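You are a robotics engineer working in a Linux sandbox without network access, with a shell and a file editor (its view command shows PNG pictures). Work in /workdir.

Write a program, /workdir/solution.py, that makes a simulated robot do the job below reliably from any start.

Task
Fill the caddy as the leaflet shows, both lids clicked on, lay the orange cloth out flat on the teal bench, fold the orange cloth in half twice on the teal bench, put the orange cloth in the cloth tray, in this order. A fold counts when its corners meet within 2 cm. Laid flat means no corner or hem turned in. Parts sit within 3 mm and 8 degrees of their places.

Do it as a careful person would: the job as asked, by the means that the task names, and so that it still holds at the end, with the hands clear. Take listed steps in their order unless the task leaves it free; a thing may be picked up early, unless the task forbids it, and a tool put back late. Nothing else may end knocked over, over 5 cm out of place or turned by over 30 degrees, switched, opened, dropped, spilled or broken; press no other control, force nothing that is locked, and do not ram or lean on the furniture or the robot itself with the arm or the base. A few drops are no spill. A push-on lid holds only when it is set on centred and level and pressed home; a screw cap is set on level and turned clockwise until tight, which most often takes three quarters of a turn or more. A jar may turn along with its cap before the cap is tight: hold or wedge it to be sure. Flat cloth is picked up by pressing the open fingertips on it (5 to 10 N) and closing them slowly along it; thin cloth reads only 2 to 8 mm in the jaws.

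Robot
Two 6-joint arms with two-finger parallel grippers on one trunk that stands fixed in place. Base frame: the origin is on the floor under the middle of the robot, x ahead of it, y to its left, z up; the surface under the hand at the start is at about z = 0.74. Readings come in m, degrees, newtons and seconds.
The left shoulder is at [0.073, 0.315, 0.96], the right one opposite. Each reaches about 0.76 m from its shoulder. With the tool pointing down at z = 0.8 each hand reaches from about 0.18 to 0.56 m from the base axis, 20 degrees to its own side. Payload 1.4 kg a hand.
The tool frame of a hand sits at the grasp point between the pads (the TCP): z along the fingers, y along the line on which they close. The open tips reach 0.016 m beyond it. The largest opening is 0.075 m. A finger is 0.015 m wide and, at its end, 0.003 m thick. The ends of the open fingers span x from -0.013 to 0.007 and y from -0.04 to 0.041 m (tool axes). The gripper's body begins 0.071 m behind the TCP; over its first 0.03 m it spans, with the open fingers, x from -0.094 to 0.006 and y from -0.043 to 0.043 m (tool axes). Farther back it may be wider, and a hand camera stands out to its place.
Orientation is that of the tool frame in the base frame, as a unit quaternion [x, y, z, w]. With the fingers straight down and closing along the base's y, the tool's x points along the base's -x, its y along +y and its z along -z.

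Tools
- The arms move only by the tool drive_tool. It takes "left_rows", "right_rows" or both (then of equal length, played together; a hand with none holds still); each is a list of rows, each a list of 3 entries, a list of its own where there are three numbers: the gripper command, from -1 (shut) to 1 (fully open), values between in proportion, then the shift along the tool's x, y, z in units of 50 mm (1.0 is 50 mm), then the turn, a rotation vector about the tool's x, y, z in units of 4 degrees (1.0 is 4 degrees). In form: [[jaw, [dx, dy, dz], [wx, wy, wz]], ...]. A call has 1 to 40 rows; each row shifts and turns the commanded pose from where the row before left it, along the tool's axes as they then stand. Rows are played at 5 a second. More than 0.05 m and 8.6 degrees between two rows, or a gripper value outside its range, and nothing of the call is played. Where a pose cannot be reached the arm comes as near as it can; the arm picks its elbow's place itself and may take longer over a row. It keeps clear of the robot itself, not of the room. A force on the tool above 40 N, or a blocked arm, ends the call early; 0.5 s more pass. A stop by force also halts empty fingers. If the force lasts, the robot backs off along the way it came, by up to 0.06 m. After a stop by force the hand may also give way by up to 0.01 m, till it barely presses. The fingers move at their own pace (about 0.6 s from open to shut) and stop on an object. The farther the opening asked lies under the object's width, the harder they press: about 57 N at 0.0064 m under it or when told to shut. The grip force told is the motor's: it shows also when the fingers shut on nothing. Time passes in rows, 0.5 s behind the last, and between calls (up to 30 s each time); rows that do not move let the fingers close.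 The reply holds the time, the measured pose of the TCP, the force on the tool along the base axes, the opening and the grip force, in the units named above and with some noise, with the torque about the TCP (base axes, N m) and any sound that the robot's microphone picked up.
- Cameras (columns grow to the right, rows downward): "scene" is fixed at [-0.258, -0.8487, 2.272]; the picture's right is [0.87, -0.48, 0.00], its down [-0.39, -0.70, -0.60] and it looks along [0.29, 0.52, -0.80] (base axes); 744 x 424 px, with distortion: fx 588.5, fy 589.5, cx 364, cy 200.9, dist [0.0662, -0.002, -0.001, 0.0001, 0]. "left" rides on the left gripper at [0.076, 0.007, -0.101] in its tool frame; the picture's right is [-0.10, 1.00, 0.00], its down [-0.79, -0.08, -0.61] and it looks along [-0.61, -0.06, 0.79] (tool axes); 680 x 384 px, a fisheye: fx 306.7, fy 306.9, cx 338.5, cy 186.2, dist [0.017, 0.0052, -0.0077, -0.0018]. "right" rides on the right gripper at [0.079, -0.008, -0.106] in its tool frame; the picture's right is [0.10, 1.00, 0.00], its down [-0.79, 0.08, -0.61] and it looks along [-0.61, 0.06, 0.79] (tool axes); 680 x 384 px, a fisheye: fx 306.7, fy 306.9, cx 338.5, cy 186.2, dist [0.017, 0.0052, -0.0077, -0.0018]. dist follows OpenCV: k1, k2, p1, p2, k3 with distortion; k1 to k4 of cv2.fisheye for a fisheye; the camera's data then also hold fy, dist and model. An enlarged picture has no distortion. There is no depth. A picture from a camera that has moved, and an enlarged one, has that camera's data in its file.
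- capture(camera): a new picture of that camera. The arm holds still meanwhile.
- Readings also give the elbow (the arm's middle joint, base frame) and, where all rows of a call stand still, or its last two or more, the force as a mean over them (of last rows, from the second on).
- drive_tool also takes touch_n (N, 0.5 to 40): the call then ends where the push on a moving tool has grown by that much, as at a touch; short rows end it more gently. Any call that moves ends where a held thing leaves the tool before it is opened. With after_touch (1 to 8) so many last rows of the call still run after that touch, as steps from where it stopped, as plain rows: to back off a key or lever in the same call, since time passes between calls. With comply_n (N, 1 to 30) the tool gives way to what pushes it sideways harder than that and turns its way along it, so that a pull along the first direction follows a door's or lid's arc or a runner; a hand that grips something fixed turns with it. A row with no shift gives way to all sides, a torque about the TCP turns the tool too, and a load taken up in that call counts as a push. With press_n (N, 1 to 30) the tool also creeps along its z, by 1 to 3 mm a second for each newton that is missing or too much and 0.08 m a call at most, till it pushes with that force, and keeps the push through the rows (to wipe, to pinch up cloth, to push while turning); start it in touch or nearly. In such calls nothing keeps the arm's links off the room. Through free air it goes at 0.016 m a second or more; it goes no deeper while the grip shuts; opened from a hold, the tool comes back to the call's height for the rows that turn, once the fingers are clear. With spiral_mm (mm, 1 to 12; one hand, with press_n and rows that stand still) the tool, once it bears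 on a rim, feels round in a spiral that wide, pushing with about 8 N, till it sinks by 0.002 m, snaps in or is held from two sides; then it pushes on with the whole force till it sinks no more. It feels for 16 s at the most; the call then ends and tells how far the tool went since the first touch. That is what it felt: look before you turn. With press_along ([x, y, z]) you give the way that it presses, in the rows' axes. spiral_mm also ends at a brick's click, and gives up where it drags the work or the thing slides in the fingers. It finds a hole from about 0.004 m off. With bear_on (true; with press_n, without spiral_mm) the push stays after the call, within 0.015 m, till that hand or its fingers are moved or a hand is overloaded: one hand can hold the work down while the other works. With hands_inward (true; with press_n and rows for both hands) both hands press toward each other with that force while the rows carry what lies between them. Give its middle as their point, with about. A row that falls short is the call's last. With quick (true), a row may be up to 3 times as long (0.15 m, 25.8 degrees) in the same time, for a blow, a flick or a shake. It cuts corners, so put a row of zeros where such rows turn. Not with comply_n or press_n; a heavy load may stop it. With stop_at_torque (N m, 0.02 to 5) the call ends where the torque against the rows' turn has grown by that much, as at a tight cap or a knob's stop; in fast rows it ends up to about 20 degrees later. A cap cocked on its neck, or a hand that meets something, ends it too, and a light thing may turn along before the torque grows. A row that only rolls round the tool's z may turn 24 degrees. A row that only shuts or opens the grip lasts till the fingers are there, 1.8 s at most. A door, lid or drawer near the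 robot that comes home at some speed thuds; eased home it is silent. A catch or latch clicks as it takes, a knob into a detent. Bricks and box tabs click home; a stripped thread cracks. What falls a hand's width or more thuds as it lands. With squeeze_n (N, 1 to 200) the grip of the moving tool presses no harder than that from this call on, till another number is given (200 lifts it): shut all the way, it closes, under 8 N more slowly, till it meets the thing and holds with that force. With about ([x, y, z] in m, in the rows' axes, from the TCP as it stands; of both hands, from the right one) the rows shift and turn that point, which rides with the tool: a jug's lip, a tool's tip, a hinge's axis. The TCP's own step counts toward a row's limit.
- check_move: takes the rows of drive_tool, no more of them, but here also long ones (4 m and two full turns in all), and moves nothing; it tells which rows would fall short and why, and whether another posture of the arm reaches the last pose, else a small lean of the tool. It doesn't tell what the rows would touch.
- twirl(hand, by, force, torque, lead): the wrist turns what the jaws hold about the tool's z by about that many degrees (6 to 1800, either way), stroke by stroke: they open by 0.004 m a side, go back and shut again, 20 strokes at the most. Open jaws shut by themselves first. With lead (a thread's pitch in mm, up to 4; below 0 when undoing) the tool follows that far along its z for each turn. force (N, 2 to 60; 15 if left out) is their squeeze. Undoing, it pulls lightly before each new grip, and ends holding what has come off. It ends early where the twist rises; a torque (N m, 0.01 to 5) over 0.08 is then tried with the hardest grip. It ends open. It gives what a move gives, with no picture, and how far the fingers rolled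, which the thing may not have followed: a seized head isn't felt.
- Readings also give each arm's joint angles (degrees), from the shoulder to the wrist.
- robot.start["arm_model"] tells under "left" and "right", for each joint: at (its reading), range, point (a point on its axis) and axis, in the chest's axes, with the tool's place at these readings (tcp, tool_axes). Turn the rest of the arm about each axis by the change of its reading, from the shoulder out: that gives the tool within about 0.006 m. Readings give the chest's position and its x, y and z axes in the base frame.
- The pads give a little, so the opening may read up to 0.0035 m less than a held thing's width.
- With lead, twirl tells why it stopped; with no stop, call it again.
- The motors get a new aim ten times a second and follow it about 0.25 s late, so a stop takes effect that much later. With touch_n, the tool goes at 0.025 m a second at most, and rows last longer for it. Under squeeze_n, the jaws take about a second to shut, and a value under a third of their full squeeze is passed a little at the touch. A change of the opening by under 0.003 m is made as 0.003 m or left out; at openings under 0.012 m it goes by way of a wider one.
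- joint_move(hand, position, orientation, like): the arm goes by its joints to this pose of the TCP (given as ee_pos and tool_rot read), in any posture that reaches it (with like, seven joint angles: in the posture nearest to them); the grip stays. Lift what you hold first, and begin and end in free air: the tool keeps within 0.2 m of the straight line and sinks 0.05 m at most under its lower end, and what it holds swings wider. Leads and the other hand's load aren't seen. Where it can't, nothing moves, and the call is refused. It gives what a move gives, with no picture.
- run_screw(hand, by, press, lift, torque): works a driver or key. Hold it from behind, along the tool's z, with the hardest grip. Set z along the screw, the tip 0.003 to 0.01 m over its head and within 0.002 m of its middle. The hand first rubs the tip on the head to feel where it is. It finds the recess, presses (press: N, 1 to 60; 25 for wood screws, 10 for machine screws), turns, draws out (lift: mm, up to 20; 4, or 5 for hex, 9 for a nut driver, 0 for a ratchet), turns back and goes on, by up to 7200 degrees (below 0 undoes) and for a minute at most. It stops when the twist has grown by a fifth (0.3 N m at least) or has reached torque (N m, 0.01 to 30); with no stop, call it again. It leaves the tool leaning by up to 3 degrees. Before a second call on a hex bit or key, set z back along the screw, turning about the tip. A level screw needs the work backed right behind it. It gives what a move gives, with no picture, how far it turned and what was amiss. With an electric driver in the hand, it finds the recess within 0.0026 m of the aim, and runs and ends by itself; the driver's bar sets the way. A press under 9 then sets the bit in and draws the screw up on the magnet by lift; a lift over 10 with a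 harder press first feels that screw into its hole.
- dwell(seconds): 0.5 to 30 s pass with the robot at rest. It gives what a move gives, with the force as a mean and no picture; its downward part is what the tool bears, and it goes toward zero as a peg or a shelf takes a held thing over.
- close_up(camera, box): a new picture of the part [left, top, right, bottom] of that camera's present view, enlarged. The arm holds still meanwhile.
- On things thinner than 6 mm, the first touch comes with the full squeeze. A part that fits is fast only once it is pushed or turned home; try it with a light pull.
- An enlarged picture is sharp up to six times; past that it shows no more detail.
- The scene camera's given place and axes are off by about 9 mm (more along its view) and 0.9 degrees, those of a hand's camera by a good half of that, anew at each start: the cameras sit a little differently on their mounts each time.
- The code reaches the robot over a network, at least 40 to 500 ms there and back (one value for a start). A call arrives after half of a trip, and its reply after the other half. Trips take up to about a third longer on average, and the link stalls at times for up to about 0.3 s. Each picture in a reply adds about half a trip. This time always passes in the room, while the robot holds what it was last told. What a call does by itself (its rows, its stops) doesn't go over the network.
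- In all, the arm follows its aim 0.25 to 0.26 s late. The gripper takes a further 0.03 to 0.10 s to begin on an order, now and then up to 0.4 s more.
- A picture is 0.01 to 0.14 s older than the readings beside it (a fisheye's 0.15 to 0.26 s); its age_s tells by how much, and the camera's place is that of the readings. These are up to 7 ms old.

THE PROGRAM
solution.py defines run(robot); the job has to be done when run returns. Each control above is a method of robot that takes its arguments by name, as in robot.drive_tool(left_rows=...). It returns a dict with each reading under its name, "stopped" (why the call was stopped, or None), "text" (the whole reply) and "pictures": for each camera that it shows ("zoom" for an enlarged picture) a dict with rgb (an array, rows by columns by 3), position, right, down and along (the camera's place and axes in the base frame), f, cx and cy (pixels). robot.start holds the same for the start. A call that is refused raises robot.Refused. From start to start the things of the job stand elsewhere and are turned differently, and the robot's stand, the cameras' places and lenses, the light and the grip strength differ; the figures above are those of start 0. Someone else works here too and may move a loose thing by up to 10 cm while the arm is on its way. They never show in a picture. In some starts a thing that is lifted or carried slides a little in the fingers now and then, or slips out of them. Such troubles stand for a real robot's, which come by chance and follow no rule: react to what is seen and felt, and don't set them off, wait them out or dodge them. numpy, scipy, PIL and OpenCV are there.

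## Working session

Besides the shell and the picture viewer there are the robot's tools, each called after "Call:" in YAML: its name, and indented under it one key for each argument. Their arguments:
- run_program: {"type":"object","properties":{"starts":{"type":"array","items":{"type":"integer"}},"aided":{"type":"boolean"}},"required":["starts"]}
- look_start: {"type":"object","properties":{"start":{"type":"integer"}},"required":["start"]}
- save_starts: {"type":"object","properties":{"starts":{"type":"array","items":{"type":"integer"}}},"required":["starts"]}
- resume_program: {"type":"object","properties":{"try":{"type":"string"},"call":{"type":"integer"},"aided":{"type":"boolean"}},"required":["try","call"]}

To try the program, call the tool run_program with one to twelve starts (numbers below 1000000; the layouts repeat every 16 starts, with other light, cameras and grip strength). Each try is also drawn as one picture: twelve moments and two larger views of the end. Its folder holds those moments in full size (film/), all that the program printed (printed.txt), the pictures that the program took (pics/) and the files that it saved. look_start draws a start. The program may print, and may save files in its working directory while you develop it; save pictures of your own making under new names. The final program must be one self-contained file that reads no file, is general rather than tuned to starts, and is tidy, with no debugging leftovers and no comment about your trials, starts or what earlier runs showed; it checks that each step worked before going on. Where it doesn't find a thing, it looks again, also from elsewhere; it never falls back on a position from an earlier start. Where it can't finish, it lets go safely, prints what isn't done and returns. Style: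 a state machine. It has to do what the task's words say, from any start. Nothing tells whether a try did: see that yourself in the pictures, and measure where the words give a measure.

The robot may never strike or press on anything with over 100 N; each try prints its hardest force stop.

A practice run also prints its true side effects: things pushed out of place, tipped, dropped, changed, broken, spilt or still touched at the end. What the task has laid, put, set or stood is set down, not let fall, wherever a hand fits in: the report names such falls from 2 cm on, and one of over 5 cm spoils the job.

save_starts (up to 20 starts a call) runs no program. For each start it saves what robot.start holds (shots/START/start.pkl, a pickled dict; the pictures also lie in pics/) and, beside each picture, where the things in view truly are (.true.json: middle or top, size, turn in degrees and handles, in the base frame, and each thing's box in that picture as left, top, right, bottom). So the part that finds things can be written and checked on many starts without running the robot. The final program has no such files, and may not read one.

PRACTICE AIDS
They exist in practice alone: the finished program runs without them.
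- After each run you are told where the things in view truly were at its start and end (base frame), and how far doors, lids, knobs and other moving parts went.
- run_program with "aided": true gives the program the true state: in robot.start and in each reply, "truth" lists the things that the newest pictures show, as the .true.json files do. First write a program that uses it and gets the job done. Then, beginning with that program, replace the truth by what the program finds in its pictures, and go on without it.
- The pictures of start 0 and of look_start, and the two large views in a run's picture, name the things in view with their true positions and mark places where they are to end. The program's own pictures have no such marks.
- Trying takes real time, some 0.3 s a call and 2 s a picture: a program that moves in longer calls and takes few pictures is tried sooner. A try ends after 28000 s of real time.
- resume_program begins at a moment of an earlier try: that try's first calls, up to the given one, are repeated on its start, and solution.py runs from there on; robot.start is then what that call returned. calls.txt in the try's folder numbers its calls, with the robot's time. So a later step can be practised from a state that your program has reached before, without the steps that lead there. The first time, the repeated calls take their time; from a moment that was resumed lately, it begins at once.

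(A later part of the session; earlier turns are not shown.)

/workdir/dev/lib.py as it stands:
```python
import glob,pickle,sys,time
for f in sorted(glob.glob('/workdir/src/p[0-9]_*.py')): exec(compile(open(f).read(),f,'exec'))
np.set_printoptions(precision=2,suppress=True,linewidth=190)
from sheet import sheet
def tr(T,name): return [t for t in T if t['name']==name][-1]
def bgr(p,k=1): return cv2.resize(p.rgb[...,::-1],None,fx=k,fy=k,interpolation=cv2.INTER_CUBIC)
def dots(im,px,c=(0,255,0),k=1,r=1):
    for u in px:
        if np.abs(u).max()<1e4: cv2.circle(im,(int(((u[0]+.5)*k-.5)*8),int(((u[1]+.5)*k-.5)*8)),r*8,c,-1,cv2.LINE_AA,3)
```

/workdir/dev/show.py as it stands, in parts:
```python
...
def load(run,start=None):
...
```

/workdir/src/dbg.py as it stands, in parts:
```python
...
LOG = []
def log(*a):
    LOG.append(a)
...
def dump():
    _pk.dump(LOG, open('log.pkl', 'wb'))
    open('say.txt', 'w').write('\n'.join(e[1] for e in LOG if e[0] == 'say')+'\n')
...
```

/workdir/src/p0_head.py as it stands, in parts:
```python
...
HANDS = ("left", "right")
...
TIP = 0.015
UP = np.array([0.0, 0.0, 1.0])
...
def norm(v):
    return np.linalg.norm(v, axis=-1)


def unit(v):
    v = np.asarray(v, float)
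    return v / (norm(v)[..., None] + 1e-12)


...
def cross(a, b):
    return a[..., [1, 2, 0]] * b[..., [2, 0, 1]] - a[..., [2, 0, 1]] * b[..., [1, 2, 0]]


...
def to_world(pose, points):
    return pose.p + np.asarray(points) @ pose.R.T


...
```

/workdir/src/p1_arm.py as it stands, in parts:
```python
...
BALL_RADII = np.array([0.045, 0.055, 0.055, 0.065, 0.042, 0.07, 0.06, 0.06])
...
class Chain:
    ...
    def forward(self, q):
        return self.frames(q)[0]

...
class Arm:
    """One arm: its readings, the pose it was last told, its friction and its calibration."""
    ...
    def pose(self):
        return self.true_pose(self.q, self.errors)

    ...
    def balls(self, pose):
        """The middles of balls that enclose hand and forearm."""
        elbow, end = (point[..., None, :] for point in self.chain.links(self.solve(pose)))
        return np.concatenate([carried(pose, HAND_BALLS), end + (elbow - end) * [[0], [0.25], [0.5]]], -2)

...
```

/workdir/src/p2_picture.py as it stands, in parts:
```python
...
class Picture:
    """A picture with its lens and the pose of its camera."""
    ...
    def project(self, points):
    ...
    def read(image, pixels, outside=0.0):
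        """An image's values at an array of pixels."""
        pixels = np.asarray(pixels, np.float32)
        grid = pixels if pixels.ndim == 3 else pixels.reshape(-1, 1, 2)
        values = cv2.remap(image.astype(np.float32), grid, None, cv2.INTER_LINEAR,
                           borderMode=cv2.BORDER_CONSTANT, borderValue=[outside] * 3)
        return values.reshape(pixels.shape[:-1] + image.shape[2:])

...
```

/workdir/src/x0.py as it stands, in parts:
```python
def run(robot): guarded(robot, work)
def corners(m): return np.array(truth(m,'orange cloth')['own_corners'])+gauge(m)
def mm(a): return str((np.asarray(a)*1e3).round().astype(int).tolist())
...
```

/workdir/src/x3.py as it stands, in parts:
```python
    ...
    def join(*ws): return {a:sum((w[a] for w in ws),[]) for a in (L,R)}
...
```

View /workdir/v/a.png

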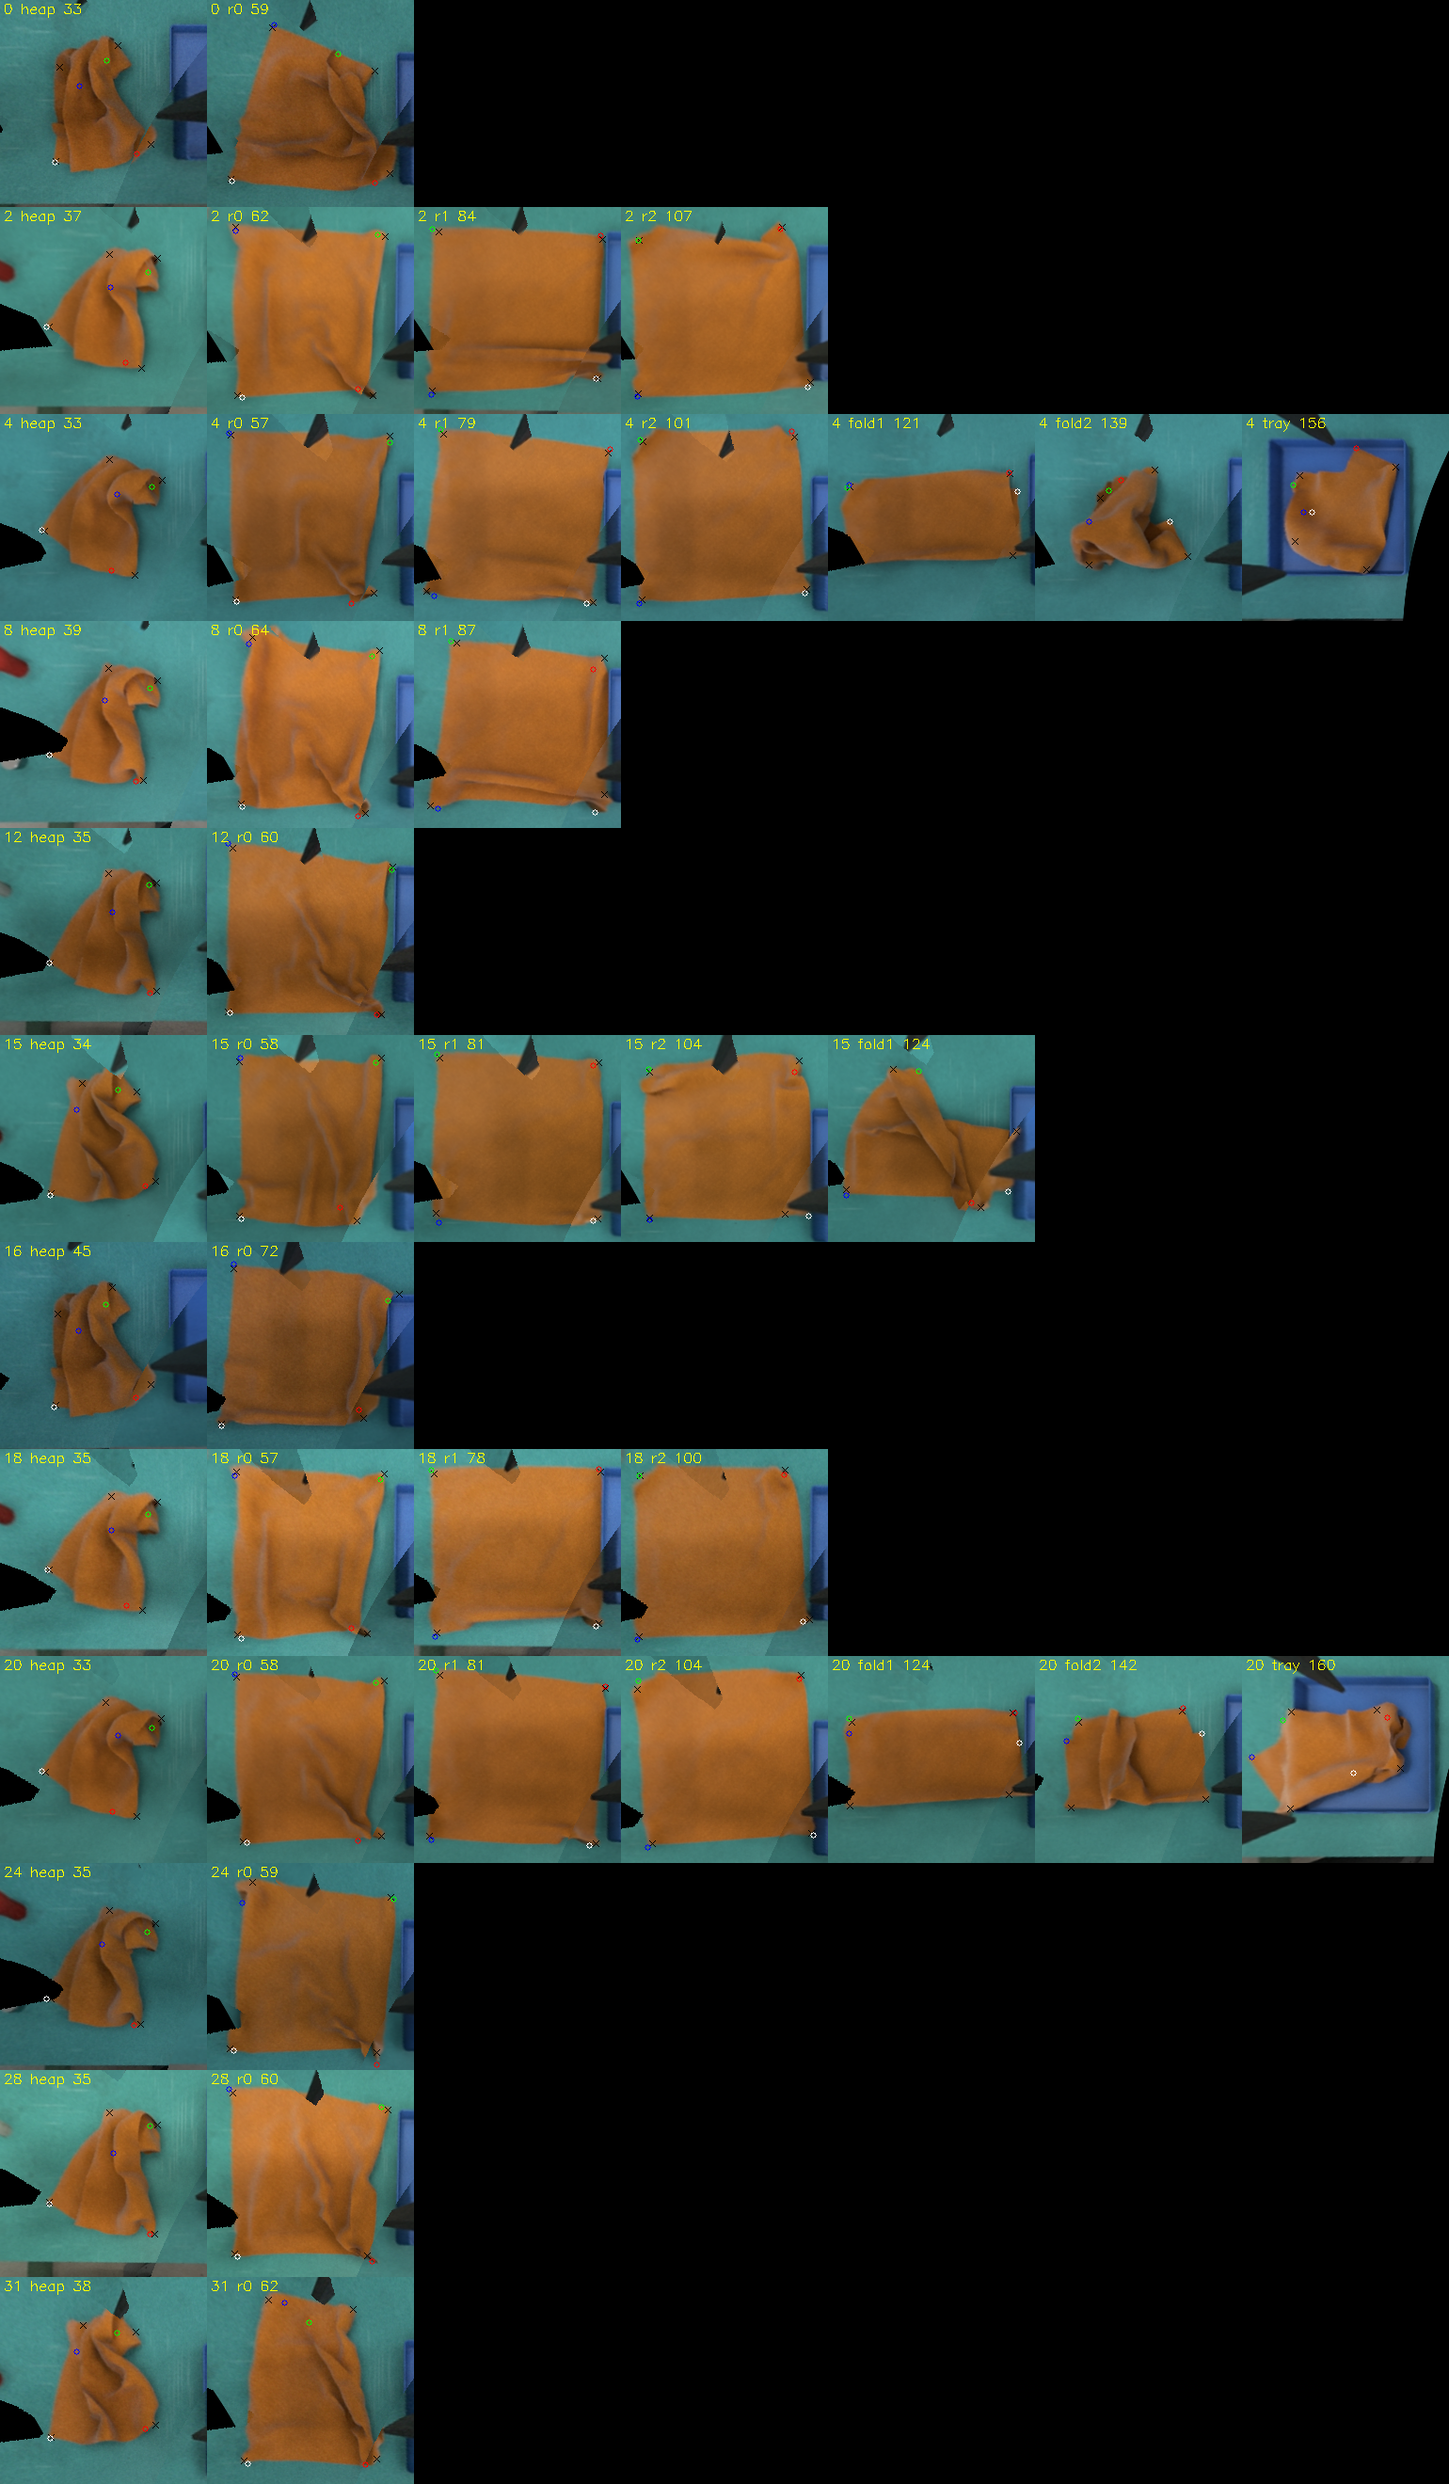

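```bash
cd /workdir/runs; cat 023_start4/say.txt | grep -v checkpoint | cut -c1-170; grep -h -E "^r[12]|fold1" 023_start{2,8,15,18,20}/say.txt | cut -c1-150; cd ../dev; cat > gap.py <<'E'
from show import *
import re
def arms(s):
    st=pickle.load(open('/workdir/shots/%d/start.pkl'%(s%16),'rb')); return [Arm(n,st) for n in HANDS]
D=[]
for d in sorted(glob.glob('/workdir/runs/0[12]*_start*')):
    try: LOG=pickle.load(open(d+'/log.pkl','rb'))
    except Exception: continue
    A=arms(int(d.split('start')[1]))
    for e in LOG:
        if e[0]=='call' and e[2]=='drive_tool':
            r=e[4]; n=len(e[3].get('left_rows') or e[3].get('right_rows'))
            for a in A: a.read(r)
            hit='meet the other' in r['text']
            rows=[int(v) for v in re.findall(r'\d+',re.findall(r'can: rows? ([^(]*)',r['text'])[0])] if hit else []
            D.append((d.split('/')[-1],e[1],hit,rows,n,[a.q for a in A],[a.width for a in A],re.findall(r'out of reach.*',r['text'])))
pickle.dump(D,open('gap.pkl','wb')); A=arms(0)
for d in D:
    B=[a.balls(a.chain.forward(q)) for a,q in zip(A,d[5])]; g=norm(B[0][:,None]-B[1][None])-BALL_RADII-BALL_RADII[:,None]
    if d[2] or g.min()<.012: print(d[:5],'gap %.0f'%(g.min()*1e3),np.unravel_index(g.argmin(),g.shape)[0],np.unravel_index(g.argmin(),g.shape)[1],re.findall(r'short by [\d.]+ m',' '.join(d[7]))[:2])
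E
python3 gap.py | awk '/True/ || NR%4==0' | cut -c1-140 | tail -50
```

```text
4 0 hungy free
heap 33 open 0.3100 top 0.8060 [[433, -68, 741], [447, -131, 740], [293, -57, 741], [367, 71, 742]]
  area 0.31 sides [185, 178, 103, 183]
cut stopped in row 3 (right hand): the held thing left the tool; the commanded pose is now the measured one
 pinch left 42 -28 0 w 2.2 at [372, 49] miss [1, -1, -1] [-1, -4, 1]
 pinch right 42 44 24 w 2.0 at [299, -90] miss [-5, -5, -3] [-5, -3, -2]
  half ['91/91 4 -1', '103/99 -4 2', '115/105 -6 4']
  laid 0.0022 0.0020 [[294, 43, 748], [297, -161, 749]] yaw [-2, 70] [-2. 70.]
r0 57 open 0.8200 top 0.7650 [[588, 78, 741], [570, -218, 743], [275, -148, 741], [278, 63, 741]]
  area 0.86 sides [254, 302, 292, 290]
  side 3 [5, 44, 12, 6]
 pinch left 66 -77 24 w 2.5 at [572, 60] miss [-5, 2, -2] [-15, -1, -2]
 pinch right 66 1 8 w 3.2 at [294, 53] miss [1, -2, -2] [1, -11, -2]
  half ['138/129 0 4']
  laid 0.0023 0.0018 [[299, 62, 749], [291, -191, 746]] yaw [11, 89] [11. 89.]
r1 79 open 0.9400 top 0.7650 [[281, 79, 752], [587, 68, 741], [551, -243, 741], [268, -200, 743]]
  area 0.97 sides [307, 290, 304, 275]
  side 2 [17, 12, 8, 11]
cut stopped in row 9 (right hand): the held thing left the tool; the commanded pose is now the measured one
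 pinch left 88 -48 20 w 2.2 at [564, 51] miss [0, 0, -1] [-1, -7, 1]
 pinch right 88 42 0 w 1.3 at [535, -224] miss [-4, -4, -5] [-4, -2, -3]
  half ['138/134 2 2']
  laid 0.0022 0.0013 [[566, 69, 745], [569, -198, 746]] yaw [-41, 48] [-42.  48.]
r2 101 open 0.9600 top 0.7560 [[282, 83, 742], [582, 82, 741], [597, -196, 741], [301, -220, 744]]
  area 0.99 sides [303, 290, 278, 281]
 pinch left 110 -90 0 w 1.6 at [434, 62] miss [2, -2, -1] [3, -2, -1]
 pinch right 110 90 0 w 1.8 at [447, -198] miss [-2, 0, -4] [-5, -1, -4]
  ends [[323, 64, 752], [339, -197, 755]] 0.0016 0.0018
fold1 121 open 0.5200 top 0.7590 [[457, 97, 741], [452, 100, 742], [480, -197, 742], [445, -213, 755]]
  area 0.51 sides [296, 140, 295, 150]
fold1 gaps [6, 41, 295, 298, 311, 313]
 pinch left 130 -30 44 w 1.6 at [336, -55] miss [0, -1, 1] [4, -4, 1]
 pinch right 130 48 0 w 1.8 at [451, -52] miss [1, 1, -3] [-4, 1, -3]
sweep cut 131 None ['out of reach, approached as far as the arm can: row 23 (row 23: the arm would meet the other arm; short by 0.003 m and 1.0 degrees)']
  ends [[343, -56, 890], [447, -49, 892]] 0.0016 0.0018
fold2 139 open 0.2400 top 0.8480 [[397, 23, 743], [454, -14, 741], [473, -36, 741], [397, -126, 750]]
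  area 0.22 sides [181, 124, 113, 169]
fold2 gaps [29, 68, 96, 118, 126, 149]
cut stopped in row 5 (right hand): the held thing left the tool; the commanded pose is now the measured one
 pinch right 147 0 0 w 2.5 at [396, -3] miss [1, -1, -3] [3, -9, 2]
  ends [384, -298, 757] 0.0025
tray 156 open 0.3100 top 0.7910 [[382, -275, 748], [432, -255, 745], [498, -371, 746], [381, -289, 745]]
  area 0.33 sides [142, 120, 177, 196]
tray gaps [14, 54, 61, 133, 143, 151]
r1 84 open 0.9200 top 0.7660 [[259, 86, 742], [562, 84, 741], [550, -224, 750], [288, -216, 749]]
r2 107 open 0.9200 top 0.7660 [[282, 78, 741], [570, 76, 741], [590, -185, 759], [300, -235, 747]]
r1 87 open 0.8800 top 0.7600 [[262, 80, 757], [570, 56, 741], [519, -205, 745], [256, -208, 742]]
r1 81 open 0.9500 top 0.7550 [[281, 135, 741], [590, 139, 741], [569, -148, 741], [283, -147, 741]]
r2 104 open 0.9000 top 0.7610 [[301, 119, 741], [576, 120, 741], [572, -147, 741], [308, -174, 741]]
fold1 124 open 0.5300 top 0.7730 [[304, 122, 741], [533, -10, 741], [291, -108, 773], [311, -175, 741]]
fold1 gaps [77, 233, 263, 264, 277, 297]
r1 78 open 0.9100 top 0.7580 [[248, 73, 741], [554, 81, 741], [556, -227, 747], [268, -221, 741]]
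r2 100 open 0.9400 top 0.7620 [[278, 87, 741], [579, 83, 741], [580, -183, 749], [310, -218, 740]]
r1 81 open 0.9600 top 0.7570 [[270, 86, 743], [581, 78, 741], [551, -233, 744], [260, -204, 742]]
r2 104 open 0.9700 top 0.7570 [[282, 70, 741], [587, 87, 741], [591, -207, 743], [305, -233, 741]]
fold1 124 open 0.5400 top 0.7570 [[444, 90, 743], [472, 91, 741], [483, -213, 741], [427, -221, 753]]
fold1 gaps [28, 58, 304, 306, 312, 315]
('018_start0', 34, True, [3], 6) gap -12 2 1 ['short by 0.034 m']
('018_start12', 36, True, [4], 7) gap -25 2 1 ['short by 0.016 m', 'short by 0.009 m']
('018_start15', 30, False, [], 12) gap -22 2 1 []
('018_start15', 33, True, [1], 6) gap -23 2 1 ['short by 0.003 m', 'short by 0.013 m']
('018_start2', 35, True, [12], 13) gap -28 2 1 ['short by 0.007 m']
('018_start4', 34, True, [4], 7) gap -27 2 1 ['short by 0.02 m']
('018_start8', 38, True, [2], 6) gap -11 2 1 ['short by 0.02 m']
('021_start2', 83, False, [], 30) gap -2 2 1 []
('023_start0', 42, False, [], 2) gap 8 1 1 []
('023_start0', 60, True, [4], 10) gap -15 2 1 ['short by 0.005 m']
('023_start12', 38, False, [], 11) gap 5 2 1 []
('023_start12', 42, False, [], 3) gap 9 2 2 []
('023_start12', 61, True, [7], 13) gap -6 2 1 ['short by 0.023 m']
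('023_start15', 38, False, [], 2) gap 5 2 1 []
('023_start15', 42, False, [], 10) gap 10 2 1 []
('023_start15', 46, False, [], 6) gap 5 2 1 []
('023_start15', 50, False, [], 6) gap 0 2 1 ['short by 0.0 m']
('023_start15', 68, True, [3], 32) gap 12 7 5 ['short by 0.009 m', 'short by 0.012 m']
('023_start15', 115, False, [], 15) gap -2 2 1 []
('023_start15', 121, False, [], 5) gap 7 2 1 []
('023_start16', 73, True, [9], 10) gap 12 7 5 ['short by 0.023 m', 'short by 0.019 m']
('023_start18', 38, False, [], 10) gap 6 2 2 []
('023_start18', 42, False, [], 2) gap 4 2 1 []
('023_start18', 46, False, [], 8) gap 8 2 1 []
('023_start18', 101, True, [9], 10) gap 13 5 7 ['short by 0.004 m']
('023_start2', 42, False, [], 2) gap 9 2 2 []
('023_start2', 46, False, [], 2) gap 6 2 1 []
('023_start2', 53, False, [], 3) gap 7 2 1 []
('023_start2', 108, True, [10], 10) gap 6 1 4 ['short by 0.005 m', 'short by 0.014 m']
('023_start20', 134, True, [13], 40) gap 19 2 4 ['short by 0.006 m']
('023_start24', 60, True, [7], 10) gap -13 5 7 ['short by 0.034 m', 'short by 0.024 m']
('023_start28', 36, False, [], 9) gap 6 2 1 []
('023_start28', 40, False, [], 2) gap 3 2 1 []
('023_start28', 44, False, [], 2) gap 3 2 1 []
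('023_start28', 52, False, [], 6) gap 6 2 1 []
('023_start28', 61, True, [6], 12) gap -15 2 1 ['short by 0.014 m']
('023_start31', 40, False, [], 1) gap 7 2 1 []
('023_start31', 44, False, [], 6) gap 7 2 1 []
('023_start31', 48, False, [], 36) gap 3 2 1 []
('023_start31', 54, False, [], 3) gap 4 2 1 []
('023_start31', 63, True, [4], 10) gap -25 2 1 ['short by 0.015 m']
('023_start4', 131, True, [23], 40) gap 13 1 1 ['short by 0.003 m']
```

```bash
cd /workdir/dev; cat > rel.py <<'E'
from show import *
run=int(sys.argv[1]); ims=[]; W=int(sys.argv[3]) if len(sys.argv)>3 else 190; lo=int(sys.argv[4]) if len(sys.argv)>4 else 0
rows=[]
for s in sys.argv[2].split(','):
    LOG,calls,P=load(run,s); row=[]
    for n,p in P.items():
        if n>lo and p.tool.p[2]<.87 and 'orange cloth' in p.truth and p.opening<.07:
            t=to_world(p.tool,[0,0,TIP]); t[2]=.745
            view=Picture.__new__(Picture); ax=unit(t-p.pose.p); r=unit(cross(ax,UP)); d=cross(ax,r); k=norm(t-p.pose.p)
            g=np.linspace(-.065,.065,W); pts=t+g[None,:,None]*r+g[:,None,None]*d
            im=np.uint8(p.read(p.rgb,p.project(pts)))[...,::-1].copy(); im=np.uint8(np.clip(im*(200/np.percentile(im[...,2],90)),0,255))
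            cv2.putText(im,f'{s} {n} {p.hand[0]}',(3,14),0,.5,(0,255,255),1); row.append(im)
    rows.append(row)
m=max(map(len,rows)); cv2.imwrite('/workdir/v/a.png',np.vstack([np.hstack(r+[np.zeros((W,W,3),np.uint8)]*(m-len(r))) for r in rows]))
E
python3 rel.py 23 2,4,15,18,20 180
```

```text
(no output)
```

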